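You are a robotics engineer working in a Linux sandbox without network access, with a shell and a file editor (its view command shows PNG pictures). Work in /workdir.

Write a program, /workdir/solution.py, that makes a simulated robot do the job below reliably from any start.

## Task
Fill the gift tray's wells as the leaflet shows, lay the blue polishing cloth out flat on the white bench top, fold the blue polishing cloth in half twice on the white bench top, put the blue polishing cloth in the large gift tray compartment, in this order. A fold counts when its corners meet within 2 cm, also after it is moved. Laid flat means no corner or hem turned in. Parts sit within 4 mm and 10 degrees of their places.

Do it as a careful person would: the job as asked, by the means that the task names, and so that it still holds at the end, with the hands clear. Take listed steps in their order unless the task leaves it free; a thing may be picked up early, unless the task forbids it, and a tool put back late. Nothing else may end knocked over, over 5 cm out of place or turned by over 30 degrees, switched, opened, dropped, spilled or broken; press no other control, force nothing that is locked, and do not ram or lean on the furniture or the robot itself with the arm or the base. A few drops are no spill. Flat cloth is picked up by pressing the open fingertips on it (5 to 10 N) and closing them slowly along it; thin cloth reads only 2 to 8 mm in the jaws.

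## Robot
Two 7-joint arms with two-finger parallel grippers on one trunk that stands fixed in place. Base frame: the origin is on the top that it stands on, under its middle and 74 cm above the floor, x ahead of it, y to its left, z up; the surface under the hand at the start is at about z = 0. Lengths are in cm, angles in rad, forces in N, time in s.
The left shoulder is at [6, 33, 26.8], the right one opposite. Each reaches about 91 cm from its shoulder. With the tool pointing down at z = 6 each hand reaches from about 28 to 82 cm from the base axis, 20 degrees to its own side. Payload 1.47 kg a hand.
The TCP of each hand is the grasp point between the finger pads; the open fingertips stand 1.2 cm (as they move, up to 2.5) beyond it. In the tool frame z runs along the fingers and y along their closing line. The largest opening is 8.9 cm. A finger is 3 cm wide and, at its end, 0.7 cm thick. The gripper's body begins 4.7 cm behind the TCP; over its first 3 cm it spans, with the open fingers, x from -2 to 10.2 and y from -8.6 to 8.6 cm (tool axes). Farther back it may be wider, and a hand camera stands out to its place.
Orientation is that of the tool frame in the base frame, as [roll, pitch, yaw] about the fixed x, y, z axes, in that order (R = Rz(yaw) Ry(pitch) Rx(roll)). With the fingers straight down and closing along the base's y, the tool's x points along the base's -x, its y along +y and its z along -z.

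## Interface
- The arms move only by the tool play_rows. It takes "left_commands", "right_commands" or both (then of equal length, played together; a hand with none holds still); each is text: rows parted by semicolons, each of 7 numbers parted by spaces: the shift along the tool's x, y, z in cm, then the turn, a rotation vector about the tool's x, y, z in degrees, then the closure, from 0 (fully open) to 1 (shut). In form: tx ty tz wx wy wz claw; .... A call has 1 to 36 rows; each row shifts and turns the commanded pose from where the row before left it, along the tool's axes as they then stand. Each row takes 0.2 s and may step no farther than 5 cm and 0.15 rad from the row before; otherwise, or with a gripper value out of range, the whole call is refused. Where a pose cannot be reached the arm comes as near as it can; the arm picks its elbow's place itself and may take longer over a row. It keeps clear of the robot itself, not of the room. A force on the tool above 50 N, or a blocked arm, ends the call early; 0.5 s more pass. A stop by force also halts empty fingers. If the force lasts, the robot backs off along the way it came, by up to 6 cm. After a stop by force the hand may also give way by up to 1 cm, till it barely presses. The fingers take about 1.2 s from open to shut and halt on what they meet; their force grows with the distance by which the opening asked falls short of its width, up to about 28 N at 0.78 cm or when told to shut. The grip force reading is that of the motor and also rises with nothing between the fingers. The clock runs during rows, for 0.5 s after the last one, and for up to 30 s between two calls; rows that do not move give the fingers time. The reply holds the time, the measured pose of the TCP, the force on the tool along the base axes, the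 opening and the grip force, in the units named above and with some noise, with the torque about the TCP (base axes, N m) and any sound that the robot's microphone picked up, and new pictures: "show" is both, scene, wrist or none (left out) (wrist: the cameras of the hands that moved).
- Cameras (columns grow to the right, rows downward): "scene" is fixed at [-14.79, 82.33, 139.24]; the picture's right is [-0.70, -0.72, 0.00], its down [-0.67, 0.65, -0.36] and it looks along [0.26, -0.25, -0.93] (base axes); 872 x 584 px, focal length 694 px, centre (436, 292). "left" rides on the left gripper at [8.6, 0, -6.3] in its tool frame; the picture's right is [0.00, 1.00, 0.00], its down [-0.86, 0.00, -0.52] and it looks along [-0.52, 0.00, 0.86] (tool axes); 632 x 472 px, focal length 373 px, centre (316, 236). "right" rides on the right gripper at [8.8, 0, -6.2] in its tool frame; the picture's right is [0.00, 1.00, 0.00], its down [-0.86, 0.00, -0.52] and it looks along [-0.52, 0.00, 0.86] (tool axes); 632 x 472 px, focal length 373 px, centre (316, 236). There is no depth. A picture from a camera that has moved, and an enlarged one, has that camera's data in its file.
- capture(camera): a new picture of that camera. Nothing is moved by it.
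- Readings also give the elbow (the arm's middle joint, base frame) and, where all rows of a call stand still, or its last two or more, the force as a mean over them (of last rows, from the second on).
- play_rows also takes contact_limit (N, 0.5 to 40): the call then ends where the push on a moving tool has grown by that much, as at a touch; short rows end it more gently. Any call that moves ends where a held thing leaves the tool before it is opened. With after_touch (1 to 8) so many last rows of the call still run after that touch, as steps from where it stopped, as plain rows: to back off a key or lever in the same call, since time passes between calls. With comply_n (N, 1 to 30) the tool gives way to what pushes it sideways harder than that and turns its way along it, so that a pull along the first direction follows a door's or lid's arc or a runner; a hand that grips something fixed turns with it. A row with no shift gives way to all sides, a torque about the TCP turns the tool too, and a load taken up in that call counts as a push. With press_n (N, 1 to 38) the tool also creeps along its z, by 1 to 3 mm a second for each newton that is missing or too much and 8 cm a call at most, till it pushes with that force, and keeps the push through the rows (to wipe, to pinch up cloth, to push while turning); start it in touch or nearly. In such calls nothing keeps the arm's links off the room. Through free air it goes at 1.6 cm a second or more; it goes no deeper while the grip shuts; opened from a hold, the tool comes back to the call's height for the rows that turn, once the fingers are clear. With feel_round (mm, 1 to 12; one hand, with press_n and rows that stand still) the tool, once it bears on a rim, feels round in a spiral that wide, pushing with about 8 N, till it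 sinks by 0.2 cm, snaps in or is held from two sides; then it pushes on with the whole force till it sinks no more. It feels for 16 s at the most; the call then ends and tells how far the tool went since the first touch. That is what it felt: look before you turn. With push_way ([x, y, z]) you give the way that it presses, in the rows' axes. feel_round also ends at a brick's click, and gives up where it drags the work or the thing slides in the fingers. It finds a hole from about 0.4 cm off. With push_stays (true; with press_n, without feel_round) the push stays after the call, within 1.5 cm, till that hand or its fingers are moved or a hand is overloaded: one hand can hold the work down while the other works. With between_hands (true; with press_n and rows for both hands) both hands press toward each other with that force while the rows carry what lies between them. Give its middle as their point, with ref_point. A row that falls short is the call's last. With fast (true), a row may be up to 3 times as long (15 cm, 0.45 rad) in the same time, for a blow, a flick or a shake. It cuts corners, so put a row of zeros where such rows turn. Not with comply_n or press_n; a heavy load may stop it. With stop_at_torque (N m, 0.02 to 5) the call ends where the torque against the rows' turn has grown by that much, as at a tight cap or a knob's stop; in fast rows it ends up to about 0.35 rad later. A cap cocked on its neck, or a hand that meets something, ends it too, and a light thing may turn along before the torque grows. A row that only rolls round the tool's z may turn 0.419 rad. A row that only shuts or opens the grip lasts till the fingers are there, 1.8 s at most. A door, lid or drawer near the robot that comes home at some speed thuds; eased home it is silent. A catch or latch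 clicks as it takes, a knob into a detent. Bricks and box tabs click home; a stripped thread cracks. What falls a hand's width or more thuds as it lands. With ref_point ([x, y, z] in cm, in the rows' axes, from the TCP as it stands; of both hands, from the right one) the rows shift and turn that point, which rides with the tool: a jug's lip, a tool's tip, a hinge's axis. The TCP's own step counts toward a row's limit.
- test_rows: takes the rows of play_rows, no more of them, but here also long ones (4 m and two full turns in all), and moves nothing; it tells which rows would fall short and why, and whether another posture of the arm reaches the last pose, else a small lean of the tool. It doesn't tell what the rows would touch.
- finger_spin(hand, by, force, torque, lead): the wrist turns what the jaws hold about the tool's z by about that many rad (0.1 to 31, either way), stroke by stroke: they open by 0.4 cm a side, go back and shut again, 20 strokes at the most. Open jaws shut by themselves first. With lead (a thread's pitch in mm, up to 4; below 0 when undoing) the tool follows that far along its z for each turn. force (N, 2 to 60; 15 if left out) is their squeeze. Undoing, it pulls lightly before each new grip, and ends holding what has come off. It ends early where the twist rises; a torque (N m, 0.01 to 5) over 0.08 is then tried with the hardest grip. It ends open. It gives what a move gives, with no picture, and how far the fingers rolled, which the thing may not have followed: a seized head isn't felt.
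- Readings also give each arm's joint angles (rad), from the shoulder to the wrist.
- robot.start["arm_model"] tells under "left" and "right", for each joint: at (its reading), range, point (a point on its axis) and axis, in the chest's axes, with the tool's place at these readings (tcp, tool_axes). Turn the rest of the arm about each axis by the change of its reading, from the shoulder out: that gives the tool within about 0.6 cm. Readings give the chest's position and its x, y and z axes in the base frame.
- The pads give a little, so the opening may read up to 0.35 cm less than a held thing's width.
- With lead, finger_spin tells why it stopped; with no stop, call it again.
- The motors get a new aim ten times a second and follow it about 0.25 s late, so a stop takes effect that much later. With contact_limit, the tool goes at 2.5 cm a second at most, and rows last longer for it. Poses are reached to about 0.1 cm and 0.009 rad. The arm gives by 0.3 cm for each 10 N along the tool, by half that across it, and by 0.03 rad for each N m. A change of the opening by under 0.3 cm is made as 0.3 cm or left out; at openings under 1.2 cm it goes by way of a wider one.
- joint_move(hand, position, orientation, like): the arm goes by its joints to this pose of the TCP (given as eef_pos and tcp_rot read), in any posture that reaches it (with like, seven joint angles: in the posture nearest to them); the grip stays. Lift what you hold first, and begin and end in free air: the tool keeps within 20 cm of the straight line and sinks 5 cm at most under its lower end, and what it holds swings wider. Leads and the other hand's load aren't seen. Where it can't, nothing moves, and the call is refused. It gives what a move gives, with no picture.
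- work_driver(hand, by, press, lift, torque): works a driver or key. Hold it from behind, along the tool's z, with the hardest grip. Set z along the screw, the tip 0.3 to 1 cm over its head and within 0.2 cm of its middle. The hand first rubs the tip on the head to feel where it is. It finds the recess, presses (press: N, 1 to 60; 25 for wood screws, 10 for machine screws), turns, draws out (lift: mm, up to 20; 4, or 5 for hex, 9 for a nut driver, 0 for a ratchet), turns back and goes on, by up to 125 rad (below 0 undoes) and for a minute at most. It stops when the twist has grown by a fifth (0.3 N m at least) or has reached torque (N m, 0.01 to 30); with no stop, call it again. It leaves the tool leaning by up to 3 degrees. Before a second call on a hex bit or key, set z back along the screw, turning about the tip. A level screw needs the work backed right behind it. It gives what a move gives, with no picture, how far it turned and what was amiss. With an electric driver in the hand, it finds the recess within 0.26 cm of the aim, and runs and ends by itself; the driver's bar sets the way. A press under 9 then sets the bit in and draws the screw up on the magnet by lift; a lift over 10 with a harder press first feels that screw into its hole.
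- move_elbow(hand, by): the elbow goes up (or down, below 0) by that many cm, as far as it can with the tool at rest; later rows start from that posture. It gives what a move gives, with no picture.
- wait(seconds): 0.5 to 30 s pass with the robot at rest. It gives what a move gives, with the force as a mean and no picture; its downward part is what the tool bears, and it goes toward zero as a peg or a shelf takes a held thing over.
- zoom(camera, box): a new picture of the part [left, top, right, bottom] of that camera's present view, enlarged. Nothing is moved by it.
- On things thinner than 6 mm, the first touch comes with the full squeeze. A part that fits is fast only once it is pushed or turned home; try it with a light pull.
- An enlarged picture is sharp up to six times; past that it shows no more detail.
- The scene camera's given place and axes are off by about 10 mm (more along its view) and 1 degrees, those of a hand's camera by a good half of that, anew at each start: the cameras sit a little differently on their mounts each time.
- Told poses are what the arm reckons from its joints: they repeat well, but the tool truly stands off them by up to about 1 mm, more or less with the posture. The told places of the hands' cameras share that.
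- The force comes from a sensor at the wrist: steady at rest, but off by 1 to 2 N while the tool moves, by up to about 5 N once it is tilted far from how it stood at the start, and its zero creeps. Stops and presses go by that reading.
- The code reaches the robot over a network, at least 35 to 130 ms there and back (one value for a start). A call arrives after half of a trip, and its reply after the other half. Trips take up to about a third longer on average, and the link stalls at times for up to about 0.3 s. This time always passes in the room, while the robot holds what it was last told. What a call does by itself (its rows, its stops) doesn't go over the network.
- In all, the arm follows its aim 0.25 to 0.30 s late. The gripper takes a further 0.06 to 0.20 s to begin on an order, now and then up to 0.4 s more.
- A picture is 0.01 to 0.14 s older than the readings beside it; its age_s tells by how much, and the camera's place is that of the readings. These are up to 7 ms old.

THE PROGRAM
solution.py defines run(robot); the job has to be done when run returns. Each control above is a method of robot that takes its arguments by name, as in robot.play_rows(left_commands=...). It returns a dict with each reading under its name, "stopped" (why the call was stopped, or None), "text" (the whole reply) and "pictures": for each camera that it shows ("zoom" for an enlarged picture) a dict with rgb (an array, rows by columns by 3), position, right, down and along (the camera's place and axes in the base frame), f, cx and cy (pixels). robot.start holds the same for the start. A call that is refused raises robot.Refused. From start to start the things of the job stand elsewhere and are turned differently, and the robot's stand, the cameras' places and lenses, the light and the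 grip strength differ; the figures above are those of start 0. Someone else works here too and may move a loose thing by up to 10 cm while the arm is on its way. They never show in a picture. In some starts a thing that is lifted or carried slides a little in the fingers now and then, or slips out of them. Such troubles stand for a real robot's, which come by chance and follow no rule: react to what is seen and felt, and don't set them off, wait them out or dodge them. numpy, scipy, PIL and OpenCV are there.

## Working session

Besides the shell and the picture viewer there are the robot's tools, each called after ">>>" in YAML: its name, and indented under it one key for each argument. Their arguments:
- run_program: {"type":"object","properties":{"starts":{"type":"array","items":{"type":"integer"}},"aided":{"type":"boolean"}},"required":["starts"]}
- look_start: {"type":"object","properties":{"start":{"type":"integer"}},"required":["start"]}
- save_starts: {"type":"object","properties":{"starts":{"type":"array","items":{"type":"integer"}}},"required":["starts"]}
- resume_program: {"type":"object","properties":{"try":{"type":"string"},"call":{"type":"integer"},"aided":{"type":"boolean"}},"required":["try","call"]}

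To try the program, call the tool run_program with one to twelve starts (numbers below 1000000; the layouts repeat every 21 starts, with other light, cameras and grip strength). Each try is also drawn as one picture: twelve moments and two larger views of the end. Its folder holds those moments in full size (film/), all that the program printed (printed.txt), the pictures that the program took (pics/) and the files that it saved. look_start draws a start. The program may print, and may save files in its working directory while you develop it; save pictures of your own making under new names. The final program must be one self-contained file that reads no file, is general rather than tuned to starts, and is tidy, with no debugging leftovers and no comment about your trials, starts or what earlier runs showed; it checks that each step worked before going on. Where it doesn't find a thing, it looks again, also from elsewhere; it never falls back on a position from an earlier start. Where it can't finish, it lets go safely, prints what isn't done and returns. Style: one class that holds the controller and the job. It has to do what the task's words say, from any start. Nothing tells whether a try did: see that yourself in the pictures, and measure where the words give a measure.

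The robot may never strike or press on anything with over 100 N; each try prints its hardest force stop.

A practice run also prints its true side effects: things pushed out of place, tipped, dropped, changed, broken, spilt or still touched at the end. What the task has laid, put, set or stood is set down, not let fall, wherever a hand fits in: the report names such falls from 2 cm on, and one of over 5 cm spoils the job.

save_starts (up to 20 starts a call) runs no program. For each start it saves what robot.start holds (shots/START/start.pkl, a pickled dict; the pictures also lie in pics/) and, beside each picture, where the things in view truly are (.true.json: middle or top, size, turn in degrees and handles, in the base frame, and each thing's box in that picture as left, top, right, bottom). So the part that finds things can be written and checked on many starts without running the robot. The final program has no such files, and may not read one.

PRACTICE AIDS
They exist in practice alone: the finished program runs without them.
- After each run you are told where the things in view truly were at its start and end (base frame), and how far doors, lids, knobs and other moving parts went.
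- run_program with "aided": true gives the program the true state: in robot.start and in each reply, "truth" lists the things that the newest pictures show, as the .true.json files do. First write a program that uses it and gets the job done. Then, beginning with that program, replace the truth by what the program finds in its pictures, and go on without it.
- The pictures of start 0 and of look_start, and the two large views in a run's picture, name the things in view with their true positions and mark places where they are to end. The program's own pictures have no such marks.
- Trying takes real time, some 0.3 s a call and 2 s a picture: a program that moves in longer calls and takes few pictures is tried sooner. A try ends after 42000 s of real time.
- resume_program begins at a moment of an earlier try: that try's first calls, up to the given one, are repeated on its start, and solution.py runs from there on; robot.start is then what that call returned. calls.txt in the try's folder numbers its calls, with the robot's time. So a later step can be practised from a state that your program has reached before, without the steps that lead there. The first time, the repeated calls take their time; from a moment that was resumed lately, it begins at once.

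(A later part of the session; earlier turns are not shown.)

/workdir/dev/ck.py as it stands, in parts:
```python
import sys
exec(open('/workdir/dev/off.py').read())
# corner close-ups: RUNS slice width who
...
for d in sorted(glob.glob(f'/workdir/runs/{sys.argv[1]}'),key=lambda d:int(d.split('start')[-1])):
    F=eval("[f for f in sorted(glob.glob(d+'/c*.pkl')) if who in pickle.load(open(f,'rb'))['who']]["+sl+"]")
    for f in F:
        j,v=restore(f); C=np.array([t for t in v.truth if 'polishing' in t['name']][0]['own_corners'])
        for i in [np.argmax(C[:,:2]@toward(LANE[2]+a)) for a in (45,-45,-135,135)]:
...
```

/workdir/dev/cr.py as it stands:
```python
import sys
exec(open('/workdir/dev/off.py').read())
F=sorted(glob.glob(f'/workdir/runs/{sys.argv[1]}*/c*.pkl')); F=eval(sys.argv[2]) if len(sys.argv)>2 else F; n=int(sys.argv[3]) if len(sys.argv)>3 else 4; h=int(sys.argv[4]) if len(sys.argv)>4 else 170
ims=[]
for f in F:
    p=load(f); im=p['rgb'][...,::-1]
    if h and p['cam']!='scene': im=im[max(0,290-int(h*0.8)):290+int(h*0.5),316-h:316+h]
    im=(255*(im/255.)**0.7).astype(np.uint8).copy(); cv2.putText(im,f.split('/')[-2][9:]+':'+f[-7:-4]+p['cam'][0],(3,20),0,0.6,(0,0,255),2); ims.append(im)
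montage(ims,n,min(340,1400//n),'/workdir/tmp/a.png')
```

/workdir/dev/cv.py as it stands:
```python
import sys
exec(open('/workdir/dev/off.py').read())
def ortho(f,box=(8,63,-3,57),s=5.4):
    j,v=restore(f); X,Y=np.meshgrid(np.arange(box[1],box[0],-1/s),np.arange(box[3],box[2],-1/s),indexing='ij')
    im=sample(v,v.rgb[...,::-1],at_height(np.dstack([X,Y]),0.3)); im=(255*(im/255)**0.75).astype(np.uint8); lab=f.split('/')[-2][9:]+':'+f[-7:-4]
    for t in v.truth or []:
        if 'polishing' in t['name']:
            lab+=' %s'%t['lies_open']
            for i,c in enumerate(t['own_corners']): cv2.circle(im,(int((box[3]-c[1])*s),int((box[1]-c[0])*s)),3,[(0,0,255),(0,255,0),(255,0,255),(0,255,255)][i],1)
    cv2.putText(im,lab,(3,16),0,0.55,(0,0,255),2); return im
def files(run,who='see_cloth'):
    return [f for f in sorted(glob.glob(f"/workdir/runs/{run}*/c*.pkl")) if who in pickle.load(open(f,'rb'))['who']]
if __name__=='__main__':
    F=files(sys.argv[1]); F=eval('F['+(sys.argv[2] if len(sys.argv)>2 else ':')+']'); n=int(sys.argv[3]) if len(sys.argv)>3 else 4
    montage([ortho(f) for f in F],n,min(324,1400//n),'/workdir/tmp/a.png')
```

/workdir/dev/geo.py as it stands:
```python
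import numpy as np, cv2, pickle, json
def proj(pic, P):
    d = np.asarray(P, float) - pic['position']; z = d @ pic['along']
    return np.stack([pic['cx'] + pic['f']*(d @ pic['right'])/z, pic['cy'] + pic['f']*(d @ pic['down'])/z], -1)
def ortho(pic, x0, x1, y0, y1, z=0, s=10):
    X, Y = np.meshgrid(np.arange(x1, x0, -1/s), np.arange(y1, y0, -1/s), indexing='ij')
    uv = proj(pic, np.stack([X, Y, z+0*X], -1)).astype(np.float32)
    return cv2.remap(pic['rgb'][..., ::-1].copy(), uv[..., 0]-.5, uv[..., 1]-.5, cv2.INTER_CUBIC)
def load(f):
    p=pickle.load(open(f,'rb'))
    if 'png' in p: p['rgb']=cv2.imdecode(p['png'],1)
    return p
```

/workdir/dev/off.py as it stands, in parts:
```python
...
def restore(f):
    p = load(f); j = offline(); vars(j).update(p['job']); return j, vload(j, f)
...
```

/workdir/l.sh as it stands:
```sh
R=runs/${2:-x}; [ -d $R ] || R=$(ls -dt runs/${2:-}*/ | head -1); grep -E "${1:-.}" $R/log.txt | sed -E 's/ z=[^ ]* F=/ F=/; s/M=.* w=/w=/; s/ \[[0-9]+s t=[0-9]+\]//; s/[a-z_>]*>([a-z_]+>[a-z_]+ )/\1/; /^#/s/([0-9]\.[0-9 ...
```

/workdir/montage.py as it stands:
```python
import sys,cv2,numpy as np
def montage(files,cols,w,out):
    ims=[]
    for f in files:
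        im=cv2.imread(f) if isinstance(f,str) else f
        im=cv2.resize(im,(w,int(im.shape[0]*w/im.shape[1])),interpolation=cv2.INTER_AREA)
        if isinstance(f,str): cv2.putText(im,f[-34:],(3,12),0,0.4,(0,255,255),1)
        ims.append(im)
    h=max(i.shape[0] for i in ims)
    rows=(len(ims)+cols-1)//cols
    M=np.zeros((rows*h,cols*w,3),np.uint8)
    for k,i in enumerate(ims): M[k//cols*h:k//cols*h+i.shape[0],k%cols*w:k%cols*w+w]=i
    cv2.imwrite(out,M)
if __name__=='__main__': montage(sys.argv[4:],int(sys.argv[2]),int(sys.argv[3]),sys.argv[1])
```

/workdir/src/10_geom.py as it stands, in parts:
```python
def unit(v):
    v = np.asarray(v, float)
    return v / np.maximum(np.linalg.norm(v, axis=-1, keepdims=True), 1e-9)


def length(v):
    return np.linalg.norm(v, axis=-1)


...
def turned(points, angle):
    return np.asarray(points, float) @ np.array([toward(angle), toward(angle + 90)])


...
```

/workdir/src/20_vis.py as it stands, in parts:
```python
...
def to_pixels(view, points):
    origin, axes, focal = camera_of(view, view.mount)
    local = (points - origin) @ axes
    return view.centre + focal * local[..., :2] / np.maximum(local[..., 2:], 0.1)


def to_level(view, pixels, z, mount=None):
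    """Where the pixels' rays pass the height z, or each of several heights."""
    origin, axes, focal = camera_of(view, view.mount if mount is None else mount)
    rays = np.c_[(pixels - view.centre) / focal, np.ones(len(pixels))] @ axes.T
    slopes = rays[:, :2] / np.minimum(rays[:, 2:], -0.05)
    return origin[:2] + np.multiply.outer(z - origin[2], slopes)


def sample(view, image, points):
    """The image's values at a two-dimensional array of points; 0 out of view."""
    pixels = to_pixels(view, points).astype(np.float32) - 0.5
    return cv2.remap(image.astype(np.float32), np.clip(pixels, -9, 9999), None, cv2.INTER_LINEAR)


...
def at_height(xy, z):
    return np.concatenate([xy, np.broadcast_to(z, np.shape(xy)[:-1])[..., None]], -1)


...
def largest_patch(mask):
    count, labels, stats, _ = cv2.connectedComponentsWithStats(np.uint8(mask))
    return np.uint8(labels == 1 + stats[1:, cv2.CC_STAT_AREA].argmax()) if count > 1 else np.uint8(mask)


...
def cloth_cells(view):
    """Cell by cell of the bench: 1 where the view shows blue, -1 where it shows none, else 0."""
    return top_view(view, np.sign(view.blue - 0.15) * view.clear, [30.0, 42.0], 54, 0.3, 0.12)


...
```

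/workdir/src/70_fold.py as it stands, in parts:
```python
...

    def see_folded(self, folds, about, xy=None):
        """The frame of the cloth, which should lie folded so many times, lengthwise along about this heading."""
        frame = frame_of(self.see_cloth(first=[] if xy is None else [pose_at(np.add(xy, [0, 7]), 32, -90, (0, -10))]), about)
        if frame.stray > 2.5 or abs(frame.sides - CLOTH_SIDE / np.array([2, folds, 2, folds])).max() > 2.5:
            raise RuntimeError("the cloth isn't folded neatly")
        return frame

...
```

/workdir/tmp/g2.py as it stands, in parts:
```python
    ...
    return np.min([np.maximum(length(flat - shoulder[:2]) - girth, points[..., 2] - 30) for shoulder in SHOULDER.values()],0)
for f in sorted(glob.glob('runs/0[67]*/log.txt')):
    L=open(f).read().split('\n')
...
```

View /workdir/tmp/a.png

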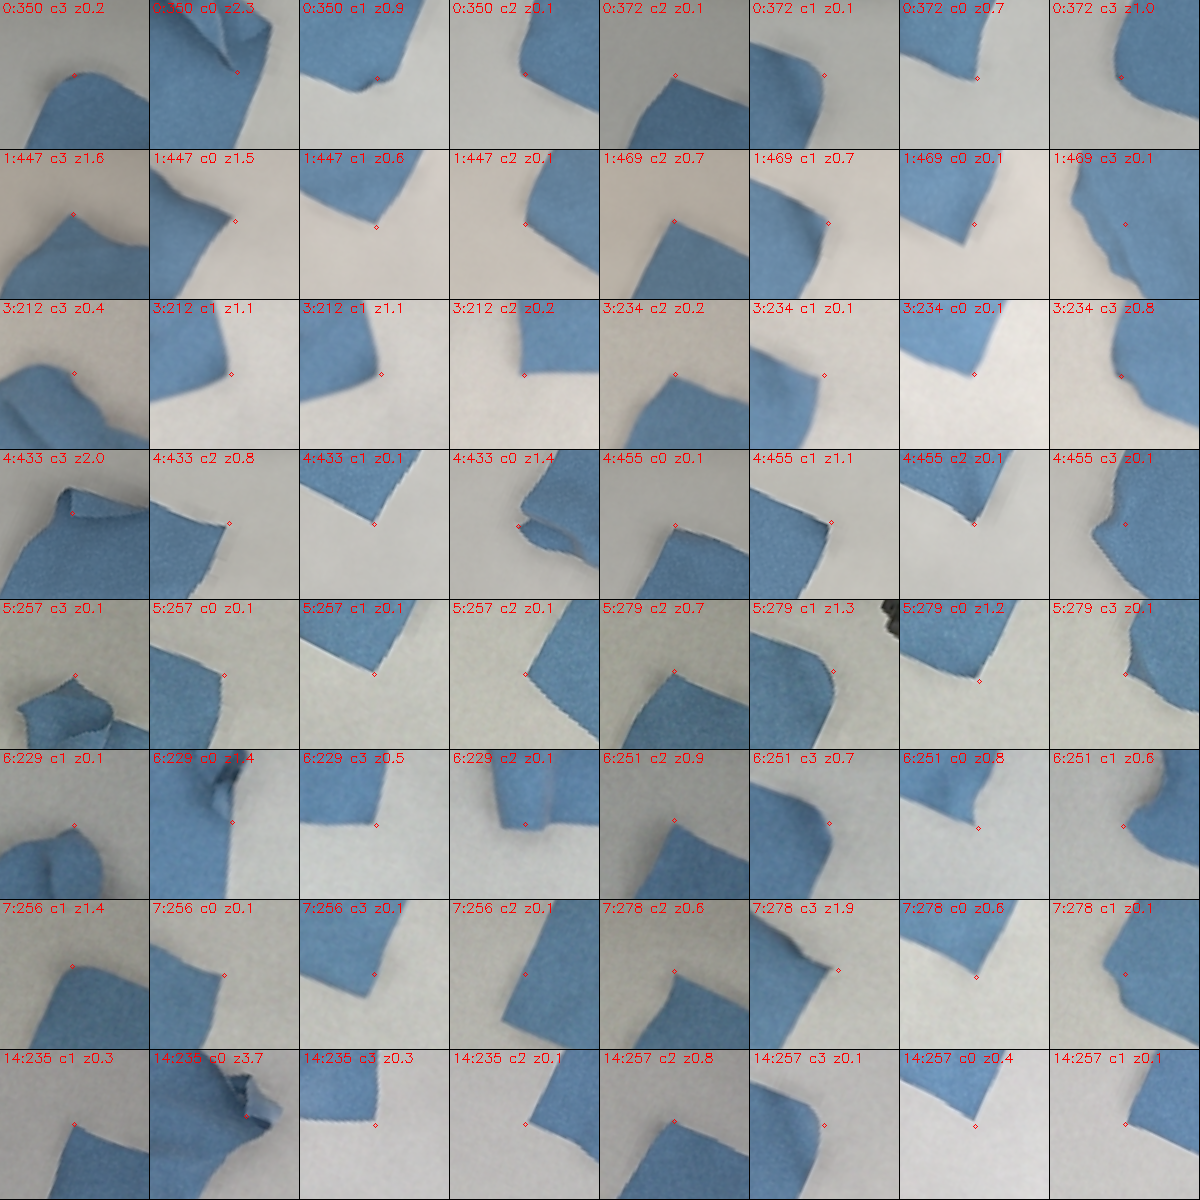

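```bash
cd /workdir && sh l.sh '^#(18[2-9]|19[0-2]|20[89]|21[0-7]) |OOR' 077_start0 | grep -v 'look '; echo; sh l.sh '^#(20[0-9]) ' 077_start4| grep -v 'look '; echo;  sh l.sh '^#(20[0-9]|21[0-9]) ' 077_start1| grep -v 'look '; sed -n '/^def cloth_cells/,$p' src/20_vis.py
```

```text
#182 draw_out>steer l [ 30.7 50.0 3.6 -93.8 0.0 0.1] F=[-0.1 -0.4 0.1] w=0.29
#183 travel>move r [ 26.9 -4.0 26.0 -120.0 -0.0 0.1] F=[-0.5 0.3 0.1] w=8.9
#184 travel>move r [ 28.9 22.9 28. -90.0 0.1 -9.6] F=[-0.4 0.2 -0.2] w=8.9
#186 cap right spread_cloth>open_out>take_trailing_corner>see_cloth>look_from>look
#187 travel>move r [ 27.0 -3.7 25.8 -119.9 -0.0 -0.4] F=[-0.4 0.4 -0.1] w=8.9
#188 travel>move r [ 21.1 23.1 10.0 144.4 -0.2 0.4 ] F=[-0.5 0.2 -0.2] w=4.64
 !! right hand OOR: row 14 (row 14: the arm would meet the other arm; short by 1.3 cm and 0.07 rad)
#189 stand_back>steer l [ 30.7 50.0 4.5 -93.8 -0.0 0.0] F=[ 0.1 -0.4 0.3] w=0.29
#190 stand_back>release l [ 30.7 50.0 4.5 -93.8 -0.0 0. ] F=[-0.1 -0.2 0.1] w=4.48
#191 lift_off>steer l [ 30.8 50.6 7.2 -93.8 2.9 17.9] F=[ 0. -0.1 -0.2] w=4.48
#192 travel>move r [ 26.8 -4.1 25.8 -120.2 -0.0 -0.5] F=[-0.9 0.1 0.1] w=4.64
 !! right hand OOR: row 8 (row 8: the arm would meet the other arm; short by 1.4 cm and 0.035 rad)
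#208 hang>steer l [ 24.5 41.7 30.8 -114.2 12.4 27.5] F=[ 0.1 -0.3 -0.4] w=0.19
#208 hang>steer r [ 15.6 21.1 30.6 -114. -12.0 -27.0] F=[-0.1 0.6 -0.3] w=0.26
#209 lay_by_hem>hang l [ 25.6 44.3 30.8 -114.2 12.3 27.4] F=[-0.2 -0.5 0.1] w=0.19
#209 lay_by_hem>hang r [ 14.4 18.6 30.6 -114.0 -12.0 -27.0] F=[-0.3 0.3 -0.4] w=0.26
#210 lay_by_hem>steer l [ 49.5 31.5 4.5 -68.9 0.0 0.0] F=[-0.1 -0.2 0.3] w=0.19
#210 lay_by_hem>steer r [ 39.5 9.2 4.4 -158.6 -0.1 0.0] F=[-1. 0.5 -0.2] w=0.26
#211 lay_by_hem>lay_edge l [ 49.5 31.5 4.5 -68.9 -0.0 0.1] F=[-0.1 0. 0.5] w=4.0
#211 lay_by_hem>lay_edge r [ 39.5 9.2 4.4 -158.6 -0.1 -0.0] F=[-0.4 0.4 -0.1] w=3.97
#212 lay_edge>steer l [ 48.1 31.0 4.4 -68.9 -0.0 0.1] F=[0. 0. 0.3] w=4.0
#212 lay_edge>steer r [ 38.9 10.7 4.4 -158.8 -0.0 -0.0] F=[-0.5 0.3 -0.2] w=3.97
#213 lay_edge>stroke l [ 47.8 30.9 3.2 -68.9 -6.4 -2.5] F=[ 0. -0.3 0.5] w=1.28
#213 lay_edge>stroke r [ 38.8 11.0 3.2 -159.0 -2.3 6.5] F=[-0.6 0.4 -0.2] w=1.25
#214 lay_edge>stroke l [ 50.4 31.9 2.2 -68.8 -2. -0.6] F=[-1. -1.4 3.5] w=6.56
#214 lay_edge>stroke r [ 39.9 8.3 2.1 -158.9 -0.6 2. ] F=[-0.3 1.7 2.3] w=6.53
#215 lift_off>steer l [ 50.0 32.4 6.7 -69.0 -12.4 13.6] F=[ 0.2 -0.4 0.1] w=6.53
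#215 lift_off>steer r [ 39.5 7.8 6.7 -159.1 -13.6 -10.1] F=[-0.6 0.3 -0.1] w=6.46
#216 travel>move r [ 26.8 -4.0 25.8 -119.9 -0.3 -0.1] F=[-0.9 0.5 -0.8] w=6.46
#217 stand_back>go_home r [ 27.0 -4.0 26.0 -120.0 -0.0 0.0] F=[-0.5 0.5 -0.2] w=6.46
 !! left hand OOR: row 26 (row 26: joint 1 at its end (1 is at the shoulder); short by 1.2 cm and 0.07 rad)

#200 travel>move r [ 27.0 -3.8 25.9 -119.6 0.4 -0.1] F=[ 0.7 -0.2 0.1] w=8.88
#201 travel>move r [ 27.9 16.4 8.3 -174.2 -0.4 -0.0] F=[ 0. -0.1 0.1] w=4.59
#202 bite>touch_down r [ 27.6 16.3 3.2 -174.3 0.1 0.1 ] F=[ 0.4 -0.2 0.2] w=4.59
#203 bite>touch_down r [ 27.7 16.3 2.4 -173.8 0.1 0.0] F=[0.4 0.3 0.9] w=4.59
#204 take_trailing_corner>bite r [ 27.7 18.7 2.5 -174.2 -0.0 -0.3] F=[ 1.3 -2.2 7.8] w=0.16
#205 hang>steer l [ 24.6 41.7 31.0 -93.7 12. 27.4] F=[ 0.8 0. -0.8] w=0.24
#205 hang>steer r [ 15.3 21.1 30.6 -143.5 -11.9 -26.9] F=[ 0.4 -0.4 -0.4] w=0.0
#206 open_out>hang l [ 26.4 45.7 31.1 -93.7 12. 27.4] F=[ 0.8 0. -0.6] w=0.24
#206 open_out>hang r [ 13.6 17.1 30.6 -143.5 -11.9 -26.9] F=[ 0.3 -0.2 -0.1] w=0.0
#207 stand_back>steer l [ 26.4 45.7 4.2 -93.8 12.1 27.5] F=[1.2 0.2 0. ] w=0.24
#207 stand_back>steer r [ 14.5 17.6 4.4 -114.6 9.9 -17.0] F=[ 0.2 -0.2 -0.1] w=0.0
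#208 stand_back>release l [ 26.4 45.7 4.2 -93.8 12.0 27.5] F=[ 0.9 0.3 -0.4] w=4.48
#208 stand_back>release r [ 14.5 17.6 4.3 -114.6 9.9 -16.9] F=[ 0.7 -0.3 -0.2] w=4.48
#209 lift_off>steer l [ 26.6 46.2 6.5 -93.9 19.3 43.7] F=[ 0.9 0.1 -0.6] w=4.48
#209 lift_off>steer r [ 14.9 17.0 6.8 -114.8 19.0 -32.8] F=[ 0.3 -0.4 -0.3] w=4.48

#200 travel>move r [ 27.3 17.2 8.3 -169. 0.1 0.1] F=[ 0.6 -0.7 0.5] w=4.56
#201 bite>touch_down r [ 27.2 17.0 3.2 -168.8 -0.2 0.0] F=[ 0. -0.6 0. ] w=4.56
#202 bite>touch_down r [ 27.2 17.1 2.5 -168.8 -0.1 -0.3] F=[ 0.1 -0.4 0.9] w=4.56
#203 take_trailing_corner>bite r [ 26.9 19.5 2.6 -168.6 -0.0 -0.4 ] F=[ 0.6 -2.1 8.4] w=0.16
#204 hang>steer l [ 24.6 41.7 31.2 -93.9 11.8 27.5] F=[ 0.8 -0.2 -0.5] w=0.24
#204 hang>steer r [ 15.3 21.1 30.7 -143.9 -12.1 -27.0] F=[ 0.1 -0.8 -0.1] w=0.16
#205 open_out>hang l [ 26.4 45.7 31.2 -93.8 11.9 27.4] F=[0.2 0.1 0.3] w=0.24
#205 open_out>hang r [ 13.6 17.1 30.6 -143.9 -12.0 -27.0] F=[ 0.2 -0.4 -0.2] w=0.12
#206 open_out>steer l [ 51.4 30.5 3.2 -94.2 -17.8 8.2] F=[0.3 0.4 0. ] w=0.24
#206 open_out>steer r [ 39.7 4.2 3.3 -144.2 -18.0 7.9] F=[-0.5 -0.4 0.3] w=0.0
#207 open_out>release l [ 51.4 30.6 3.3 -94.3 -18.3 8.1] F=[0.2 0.5 2.7] w=4.49
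#208 lift_off>steer l [ 51.0 31.1 6.7 -93.9 -29.0 22.6] F=[ 0.3 0.2 -0.3] w=4.49
#209 travel>move l [ 32.3 57.9 24.1 -135.0 0.2 -0.0] F=[ 0.4 0.2 -0.2] w=4.49
#210 see_cloth>go_home l [ 31.9 57.9 23.9 -135.0 0.1 -0.1] F=[0. 0.3 0.4] w=4.49
#211 travel>move l [ 31.9 22.0 44.1 -113.8 -9.1 -18.8] F=[-0.3 -0.2 -0.1] w=8.88
#213 cap left spread_cloth>open_out>take_trailing_corner>see_cloth>look_from>look
#214 travel>move l [ 32.0 57.9 24.0 -135.1 -0.1 -0.0] F=[ 0.5 0.3 -0.1] w=8.88
#215 stand_back>steer r [ 39.8 4.2 4.4 -144.2 -18.0 7.9] F=[-0.5 -0.7 -0.2] w=0.0
#216 stand_back>release r [ 39.8 4.2 4.4 -144.2 -18.1 7.9] F=[-0.2 -0.6 0. ] w=4.56
#217 lift_off>steer r [ 39.2 3.8 6.9 -143.8 -33.6 -1.2] F=[-0.1 -0.4 0.2] w=4.56
#218 travel>move r [ 26.8 -3.9 26. -120.3 -0.1 -0.0] F=[-0.2 -0.4 0.3] w=4.56
#219 travel>move l [ 32.0 58.0 24.0 -134.7 0.2 -0.0] F=[1. 0.2 0.3] w=8.88
def cloth_cells(view):
    """Cell by cell of the bench: 1 where the view shows blue, -1 where it shows none, else 0."""
    return top_view(view, np.sign(view.blue - 0.15) * view.clear, [30.0, 42.0], 54, 0.3, 0.12)


def shape_of(mask, places):
    """A patch of cloth as it lies: its outline, its area and points all over it."""
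    contour = max(cv2.findContours(mask, cv2.RETR_EXTERNAL, cv2.CHAIN_APPROX_NONE)[0], key=len)
    outline, points = under(places, contour[:, 0]), places[mask > 0]
    return SimpleNamespace(outline=outline, points=points, middle=points.mean(0), area=area(outline))


def tip_of(cloth, reach):
    """The outline's point of greatest reach, the heading from there into the cloth, and its angle there."""
    outline = np.roll(cloth.outline, -reach.argmax(), 0)
    xy, sides = outline[0], []
    for side in (outline, outline[::-1]):
        near, far = (side[np.argmax(length(side - xy) > distance)] for distance in (0.5, 2.2))
        sides.append(heading(far - near))
    inward = heading(cloth.points[length(cloth.points - xy) < 5.0].mean(0) - xy)
    return SimpleNamespace(xy=xy, inward=inward, angle=abs(wrap(sides[0] - sides[1])))


def corners_of(cloth, about=LANE[2]):
    """The cloth's four outermost tips: far left, far right, near right, near left."""
    turn = about + wrap(cv2.minAreaRect(np.float32(cloth.outline))[2] - about, 90)
    return [tip_of(cloth, cloth.outline @ toward(turn + angle)) for angle in (45, -45, -135, 135)]


def frame_of(cloth, about=LANE[2]):
    """The quadrilateral along the cloth's four sides, and how far the outline strays from it."""
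    tips, lines = np.array([tip.xy for tip in corners_of(cloth, about)]), []
    for a, b in zip(tips, np.roll(tips, -1, 0)):
        side = cloth.outline[length(cloth.outline - np.linspace(a, b, 25)[3:-3, None]).argmin(1)]
        dx, dy, x, y = cv2.fitLine(np.float32(side), cv2.DIST_L1, 0, 0.01, 0.01).ravel()
        lines.append([dy, -dx, dx * y - dy * x])
    meetings = np.cross(lines, np.roll(lines, 1, 0))
    corners = meetings[:, :2] / (meetings[:, 2:] + 1e-9)
    gaps = length(cloth.outline - np.vstack([corners, resampled(corners, 200)])[:, None])
    return SimpleNamespace(corners=corners, middle=corners.mean(0), sides=length(corners - np.roll(corners, -1, 0)),
                           heading=heading([1, 1, -1, -1] @ corners), skew=np.ptp(length(corners[:2] - corners[2:])),
                           stray=max(gaps.min(0).max(), gaps.min(1).max()))
```

```bash
cd /workdir && cat > dev/bw.py <<'E'
import glob,re,sys,collections
out=collections.defaultdict(list)
for f in sorted(glob.glob(f'/workdir/runs/{sys.argv[1]}/log.txt')):
    cur={}
    for l in open(f):
        m=re.match(r'#(\d+) \[.*?\] (\S+) ([lr]) \[.* w=([\d.]+),g=([\d.]+)',l)
        if not m: continue
        n,who,h,w=m[1],m[2],m[3],float(m[4])
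        if who.endswith('>bite'): cur[h]=[who.split('>')[-2],w,w]
        elif h in cur:
            if w>1.0: k,a,b=cur.pop(h); out[k,h].append('%.2f'%a+('>%.2f'%b if b<a-0.03 else ''))
            else: cur[h][2]=min(cur[h][2],w)
for k,v in out.items(): print(k,' '.join(x.replace('0.','') for x in sorted(v)))
E
python3 dev/bw.py '0[67][0-9]_*'; python3 dev/cr.py 077_start1 "[f for f in F if f[-7:-4] in ('198','236','282','325','370')]+[f.replace('start1','start4')[:-7]+k+'.pkl' for f in F[:1] for k in ('199','355')]" 4 0
```

```text
('draw_out', 'l') 13>00 20 20 23 23 24 24 24 24 24 24 24 24 24 24 24 24 24 24 24>19 24>19 24>20 24>20 26 27>24 28 29 29 29 29 29 29 32>27 35>19 35>27 41>27 45>35 57>19 60>16 65>23 69>23 1.03
('take_trailing_corner', 'l') 13>00 15 19 19 20 20 20>15 21 21 23 23 23 24 24 24 24 24 24 24 24 24>20 24>20 26 26 27 29 32 41>24 89>24 92>24
('take_trailing_corner', 'r') 00 00 00 00 03 08 08 11>00 15 15 16 16 16 16 16 16>00 16>00 16>00 17 19 20 20 20 20 20 20>15 21>15 23 24 24>20 26 27>20 28>16 29 29>20 32>29 32>29 33>26 38>32 68>17 75>65 76>16 82 84>24
('relay', 'l') 16 16 16 17 19 19 19 19 20 20 20 20 20 20 21 21 21 21 23 23 23 24 24 24 24 24 24 24>20 24>20 24>20 27 28>16 29 29
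('relay', 'r') 16 16 17 19 19 19 20 20 20 20 20 20 21 21 21 23 23 23 23 24 24 24 24 24>00 24>20 25 26 26>19 29 29>19 32>20 36 82>20 99>29
('bite', 'l') 20 24 36>27
('bite', 'r') 20 24
('lay_again', 'l') 16 16 16 19 20 20 20 20 20 20 20 20 20 20 20 24 24 24 24 24 24 24 24 24 29>19 43>27 1.12
('lay_again', 'r') 19 19 20 20 20 20 20 20 21 23 23 24 24 24 24 24 24 24 24>15 24>19 24>20 26 26 27>24 28 32>17 35>24
('fold', 'l') 20 95
('fold', 'r') 24
('take', 'l') 20 20 24
('fold_away', 'l') 19 20 20 20 20 20 21
('fold_away', 'r') 16 19 20 20 20 20 24>15
```

View /workdir/tmp/a.png

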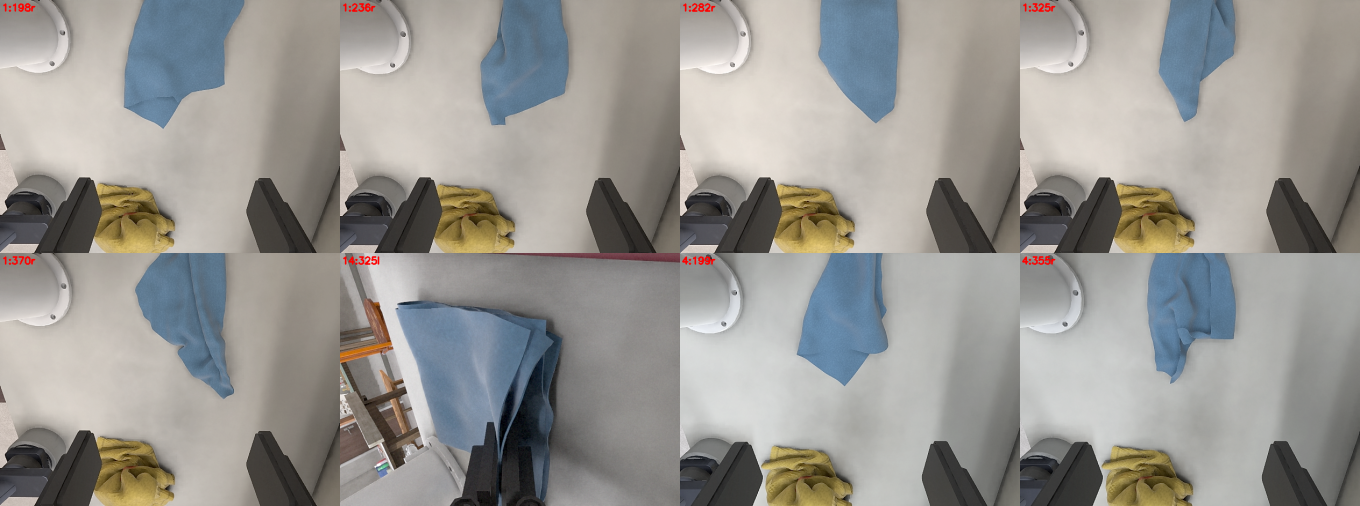

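```bash
cd /workdir && cat > tmp/g3.py <<'E'
exec(open('/workdir/dev/off.py').read())
import re
rows={'l':[],'r':[]}
for f in sorted(glob.glob('runs/0[67]*/log.txt')):
    C=None; pend={}
    for l in open(f):
        if l.startswith('CLOTH'): C=np.array(eval(l[6:l.index('open')]))
        m=re.match(r'#(\d+) \[.*?\] (\S+) ([lr]) \[([^\]]*)\].* w=([\d.]+),g=([\d.]+)',l)
        if not m: continue
        who,h,p,w=m[2],m[3],np.array(m[4].split(),float),float(m[5])
        if who.endswith('take_trailing_corner>bite>touch_down'): p0,w0=p,w
        elif who.endswith('take_trailing_corner>bite') and C is not None:
            inw=unit(p[:2]-p0[:2]); d=C[:,:2]-p[:2]; i=length(d).argmin()
            pend[h]=[-d[i]@inw,d[i]@turned(inw,90),i,C[i,2],w,w,w0-1.3]; rows[h].append(pend[h])
        elif h in pend:
            if w>1: del pend[h]
            else: pend[h][5]=min(pend[h][5],w)
for h in rows:
    print(h,'true depth/asked, aside, corner, z, w'); print(' | '.join('%.1f/%.1f %.1f c%d z%.1f w%.0f%s'%(r[0],r[6],r[1],r[2],r[3],100*r[4],'X'*(r[5]<0.09)) for r in sorted(rows[h])))
E
python3 tmp/g3.py
```

```text
l true depth/asked, aside, corner, z, w
0.4/3.3 -1.2 c1 z0.5 w24 | 0.5/3.3 3.5 c3 z1.8 w20 | 1.1/3.3 -1.2 c3 z0.1 w27 | 1.8/3.3 0.9 c3 z0.1 w89 | 2.3/3.3 1.9 c1 z0.1 w92 | 2.5/3.3 2.4 c3 z0.1 w32 | 3.2/3.3 -0.2 c1 z2.8 w24 | 3.3/3.3 1.1 c3 z0.1 w29 | 3.4/3.3 0.1 c1 z2.0 w19 | 3.4/3.3 -0.5 c3 z1.7 w41 | 3.4/3.4 0.1 c3 z0.4 w20 | 3.5/3.3 -0.1 c3 z0.1 w26 | 3.5/3.3 0.2 c3 z0.3 w26 | 3.5/3.3 -0.3 c3 z0.3 w24 | 3.5/3.2 -0.4 c3 z0.3 w21 | 3.5/3.3 -3.3 c3 z0.9 w15 | 3.5/3.2 0.3 c3 z0.1 w23 | 3.6/3.3 -0.0 c3 z0.3 w24 | 3.6/3.3 0.2 c3 z0.5 w24 | 3.6/3.3 -0.2 c3 z0.3 w23 | 3.6/3.3 -0.2 c3 z0.3 w24 | 3.6/3.3 -0.1 c3 z0.1 w19 | 3.7/3.3 -0.1 c3 z0.6 w24 | 3.7/3.4 -0.3 c2 z0.1 w13X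 | 3.7/3.3 -0.0 c3 z0.4 w24 | 3.7/3.3 0.0 c1 z0.1 w20 | 3.8/3.3 -0.3 c3 z0.6 w24 | 3.8/3.3 -0.1 c1 z0.2 w21 | 3.9/3.3 -0.1 c3 z0.3 w24 | 3.9/3.3 -1.0 c3 z0.2 w23
r true depth/asked, aside, corner, z, w
-3.9/3.3 3.0 c1 z1.5 w38 | -3.3/3.3 -0.1 c1 z0.6 w19 | -2.0/3.3 -5.9 c0 z0.1 w8X | -1.8/3.4 -7.5 c0 z0.1 w33 | -0.0/3.3 -5.6 c0 z0.2 w26 | 0.6/3.4 -0.4 c0 z1.2 w16 | 0.7/3.2 -0.0 c0 z0.1 w29 | 0.8/3.3 1.6 c0 z0.1 w75 | 1.8/3.3 -0.3 c2 z1.7 w16 | 2.1/3.3 -5.9 c0 z0.1 w3X | 2.3/3.3 -0.5 c0 z0.1 w0X | 2.4/3.3 -0.6 c0 z0.1 w16X | 2.4/3.3 -0.1 c0 z0.5 w29 | 2.4/3.8 -0.9 c0 z1.1 w16 | 2.5/3.3 -2.0 c2 z0.2 w32 | 2.5/3.3 -1.1 c0 z0.1 w0X | 2.6/3.7 1.9 c0 z0.2 w24 | 2.6/3.8 -5.7 c0 z0.1 w27 | 2.7/3.8 -0.6 c0 z0.1 w8X | 2.7/3.4 -0.1 c0 z0.5 w76 | 2.9/3.3 -0.2 c0 z0.1 w24 | 3.0/3.3 0.1 c0 z0.2 w0X | 3.1/3.8 -1.0 c0 z0.1 w11X | 3.3/3.3 -0.1 c0 z0.1 w20 | 3.3/3.3 0.4 c0 z1.0 w28 | 3.3/3.3 -0.1 c0 z0.1 w20 | 3.4/3.3 0.1 c2 z1.1 w0X | 3.4/3.3 0.0 c0 z0.2 w17 | 3.4/3.4 -2.4 c3 z1.0 w82 | 3.4/4.4 -0.6 c0 z0.1 w84 | 3.5/3.2 -0.8 c0 z0.2 w15 | 3.5/3.3 -0.0 c0 z0.2 w20 | 3.5/3.3 -0.7 c0 z0.3 w15 | 3.6/3.3 0.3 c0 z0.1 w16X | 3.8/3.3 0.1 c0 z0.1 w16X | 3.8/3.3 0.3 c0 z0.1 w16 | 3.8/3.3 -0.7 c0 z0.1 w21 | 3.8/3.3 -0.5 c0 z0.1 w20 | 3.9/3.3 0.1 c0 z0.1 w20 | 3.9/3.3 -1.0 c0 z0.2 w16 | 3.9/3.3 -1.5 c0 z0.1 w20 | 4.0/3.8 0.0 c2 z0.1 w68 | 4.4/3.3 -1.0 c0 z0.1 w23 | 5.3/3.3 -0.4 c0 z0.1 w32
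```

```bash
cd /workdir && cat > dev/cf.py <<'E'
import sys
exec(open('/workdir/dev/off.py').read())
# folded views centred on the cloth: RUNS slice width
sl=sys.argv[2]; w=int(sys.argv[3]); who=sys.argv[4] if len(sys.argv)>4 else 'see_folded'; n=int(sys.argv[5]) if len(sys.argv)>5 else 0; rows=[]
for d in sorted(glob.glob(f'/workdir/runs/{sys.argv[1]}'),key=lambda d:int(d.split('start')[-1])):
    F=eval("[f for f in sorted(glob.glob(d+'/c*.pkl')) if who in pickle.load(open(f,'rb'))['who']]["+sl+"]"); row=[]
    for f in F:
        j,v=restore(f); cells,places=cloth_cells(v); pts=places[largest_patch(np.uint8(cells>0))>0]; c=(pts.max(0)+pts.min(0))/2; r=np.ptp(pts,axis=0).max()/2+2
        m=np.linspace(r,-r,w); X,Y=np.meshgrid(c[0]+m,c[1]+m,indexing='ij')
        im=sample(v,v.rgb[...,::-1],at_height(np.dstack([X,Y]),0.4)); im=(255*(im/255)**0.75).astype(np.uint8); lab='%s:%s'%(d.split('start')[-1],f[-7:-4])
        for t in v.truth or []:
            if 'polishing' in t['name']:
                C=np.array(t['own_corners']); lab+=' z'+','.join('%.1f'%z for z in C[:,2])
                for i,q in enumerate(to_level(v,to_pixels(v,C),0.4)): cv2.circle(im,(int(w/2-(q[1]-c[1])*w/2/r),int(w/2-(q[0]-c[0])*w/2/r)),2,[(0,0,255),(0,255,0),(255,0,255),(0,255,255)][i],1)
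        cv2.putText(im,lab,(2,12),0,0.45,(0,0,255),1); im[:,-1]=0; im[-1]=0; row.append(im)
    if row: rows.append(row)
if n: montage(sum(rows,[]),n,w,'/workdir/tmp/a.png')
else:
    n=max(map(len,rows)); cv2.imwrite('/workdir/tmp/a.png',np.vstack([np.hstack(r+[np.zeros((w,w,3),np.uint8)]*(n-len(r))) for r in rows]))
E
cat > dev/fs.py <<'E'
import glob,re,sys,numpy as np
# corner mismatch after each look at the folded cloth: xy/3d
for f in sorted(glob.glob(f'/workdir/runs/{sys.argv[1]}/log.txt'),key=lambda d:int(d.split('start')[-1][:-8])):
    out=[];last=''
    for l in open(f):
        if l.startswith('#'): last=l
        if l.startswith('CLOTH') and 'see_folded' in last:
            C=np.array(eval(l[6:l.index('open')])); D=np.linalg.norm(C[:,None]-C,axis=2); E=np.linalg.norm((C[:,None]-C)[...,:2],axis=2)
            if D.max()>20:
                a=np.argsort(D[0])[1]; b,c=[i for i in (1,2,3) if i!=a]; out.append('(%.1f/%.1f %.1f/%.1f)'%(E[0,a],D[0,a],E[b,c],D[b,c]))
            else: out.append('%.1f/%.1f'%(E.max(),D.max()))
    print(f.split('/')[-2][9:],*out)
E
python3 dev/fs.py '077_*'; python3 dev/cf.py '077_*' 0:1 400 see_folded 3
```

```text
0 (0.4/0.7 1.1/1.1) (0.4/0.7 0.9/1.0) (0.4/0.7 1.0/1.2) 1.4/1.7 1.3/1.7 1.1/1.5
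1
3 (0.5/0.6 0.9/0.9) (0.6/0.8 0.8/0.9) (0.6/0.8 0.8/1.1) 1.6/1.9 1.5/1.9 1.0/1.2
4
5 (1.3/1.4 1.1/1.6) (1.3/1.4 1.1/1.6) (1.2/1.3 1.1/1.6) (1.2/1.3 1.1/1.7) (1.2/1.3 1.1/1.7) (1.2/1.3 1.3/1.7) 1.5/1.7 1.5/1.7 1.2/1.2
6 (0.2/0.7 2.4/2.4) (0.3/0.9 2.4/2.5) (0.2/0.8 2.3/2.3) 4.7/4.8 4.8/4.8 4.8/4.8 4.8/4.8
7 (1.4/1.4 2.5/2.6) (1.2/1.2 2.4/2.5) (1.1/1.2 2.4/2.8) (1.0/1.1 2.0/2.8) 2.3/2.3 2.5/2.5 1.7/1.9
14 (1.0/1.3 1.1/1.5) (1.0/1.4 1.1/1.6) (1.1/1.4 1.1/1.4) (1.1/1.4 1.1/1.3) (1.1/1.4 1.2/1.4) 1.4/1.5 1.4/1.5 1.6/1.6
```

View /workdir/tmp/a.png

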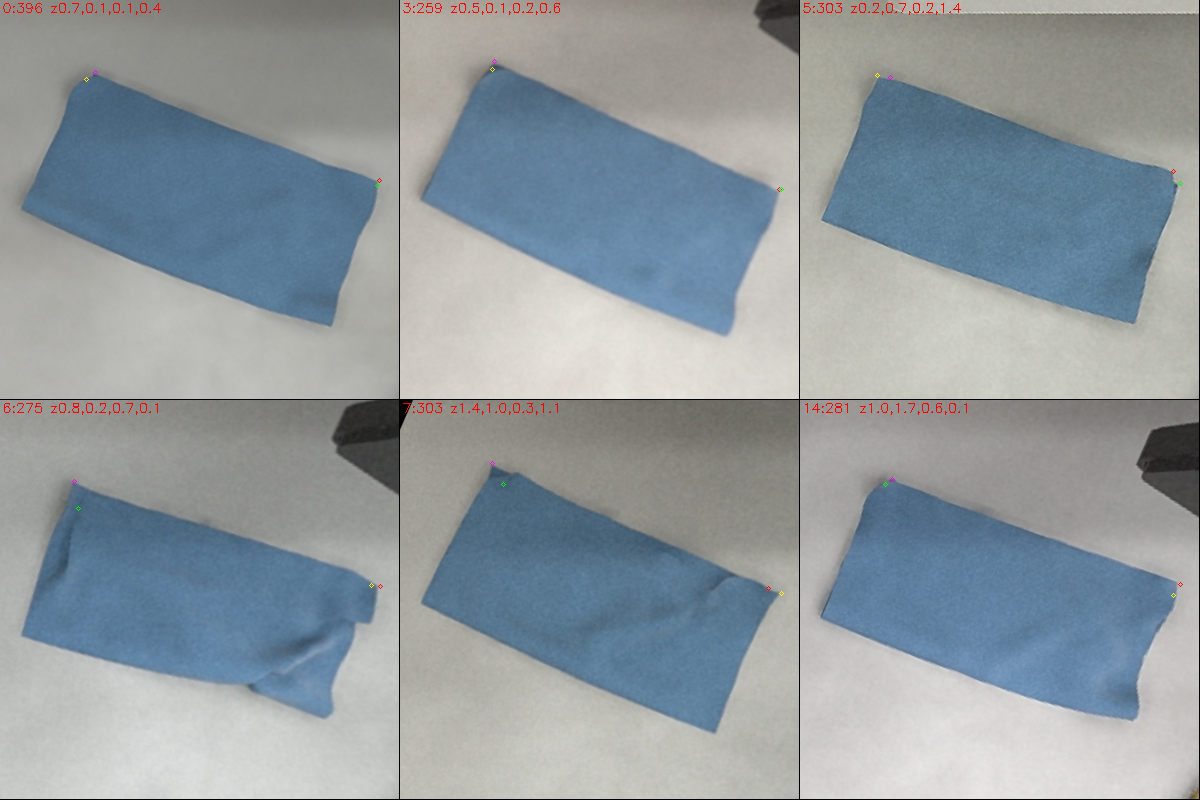

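```bash
cd /workdir && cat > dev/cx.py <<'E'
import sys
exec(open('/workdir/dev/off.py').read())
# raw pictures: "dir1,dir2" who slice cols width half
ims=[]; h=int(sys.argv[6]) if len(sys.argv)>6 else 0
for d in sys.argv[1].split(','):
  for D in sorted(glob.glob(f'/workdir/runs/{d}'),key=lambda d:int(d.split('start')[-1])):
    for f in eval("[f for f in sorted(glob.glob(D+'/c*.pkl')) if sys.argv[2] in pickle.load(open(f,'rb'))['who']]["+sys.argv[3]+"]"):
        p=load(f); im=p['rgb'][...,::-1]
        if h and p['cam']!='scene': im=im[max(0,290-int(h*0.8)):290+int(h*0.5),316-h:316+h]
        im=(255*(im/255.)**0.7).astype(np.uint8).copy(); cv2.putText(im,f.split('/')[-2][9:]+':'+f[-7:-4]+p['cam'][0],(3,24),0,0.8,(0,0,255),2); ims.append(im)
montage(ims,int(sys.argv[4]),int(sys.argv[5]),'/workdir/tmp/a.png')
E
python3 dev/cx.py 077_start6,077_start7,077_start14 fold_away 0:4 4 350; sh l.sh 'fold_away>(steer|bite) [lr]' 077_start6; grep -A1 '^#251 ' runs/077_start6/log.txt | tail -1
```

```text
#257 fold_away>bite l [ 28.1 38.1 2.6 -155.0 -0.5 -0.1] F=[0.7 1.3 6.6] w=0.2
#257 fold_away>bite r [ 19.4 16.2 2.5 -65.0 -0.0 -0.3] F=[-1.6 -0.7 8.4] w=0.24
#258 fold_away>steer l [ 50.1 30.6 4.3 -74.9 -2.5 7.0] F=[ 0.6 -0.2 -0.5] w=0.2
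#258 fold_away>steer r [ 41.9 7.5 4.1 -157.6 -8.2 2.7] F=[-0.1 0.4 0.2] w=0.15
CLOTH [[16.5, 14.2, 0.8], [27.2, 40.9, 0.6], [53.5, 30.6, 0.9], [42.9, 5.0, 0.7]] open 0.96 top 1.7
```

View /workdir/tmp/a.png

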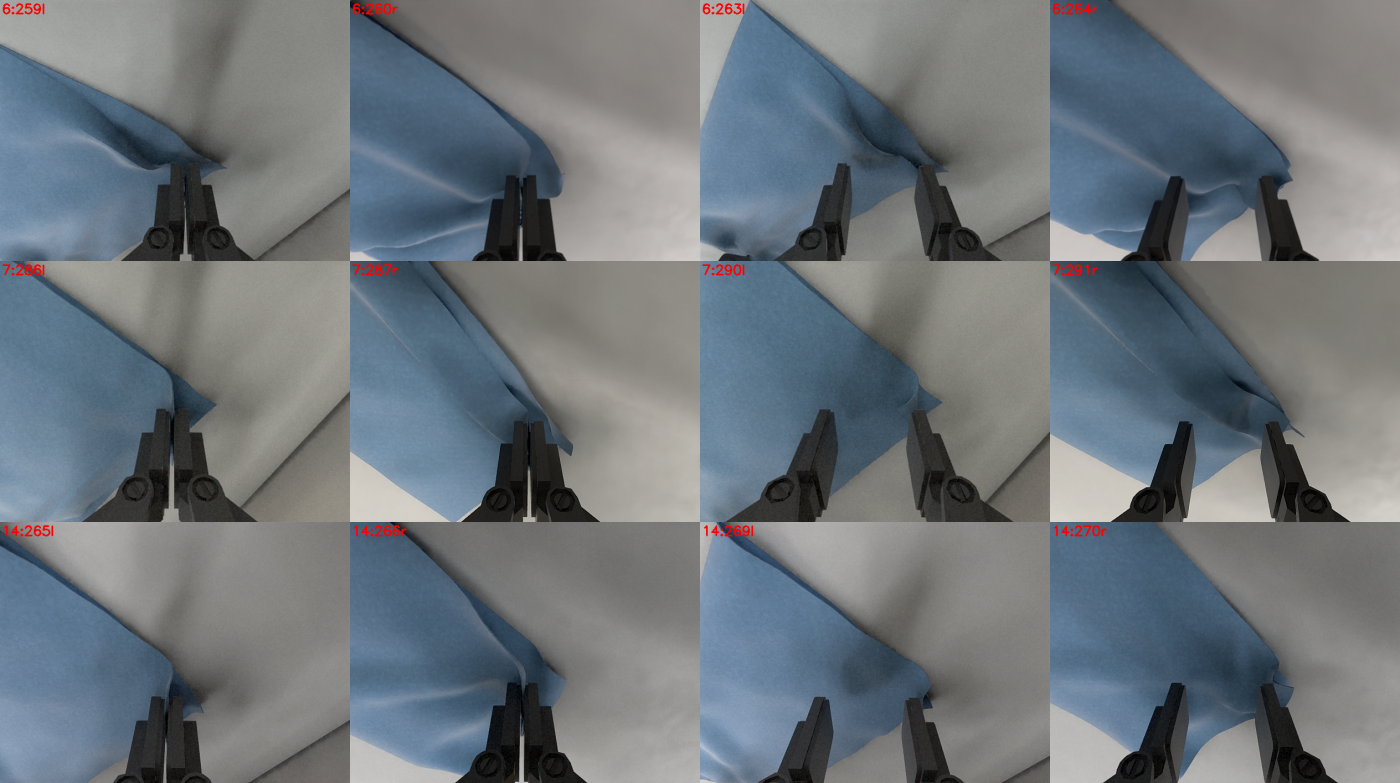

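```bash
cd /workdir && python3 - <<'E'
import sys
exec(open('/workdir/dev/cv.py').read().split("if __name__")[0])
ims=[]
for d,sl in (('7',slice(2,7)),('5',slice(2,7)),('3',slice(2,5)),('6',slice(3,6)),('14',slice(2,4))):
    F=[f for f in sorted(glob.glob(f'runs/077_start{d}/c*.pkl')) if 'see_cloth' in pickle.load(open(f,'rb'))['who']]
    ims+=[ortho(f) for f in F[sl]]
montage(ims,6,250,'/workdir/tmp/a.png')
E
```

```text
(no output)
```

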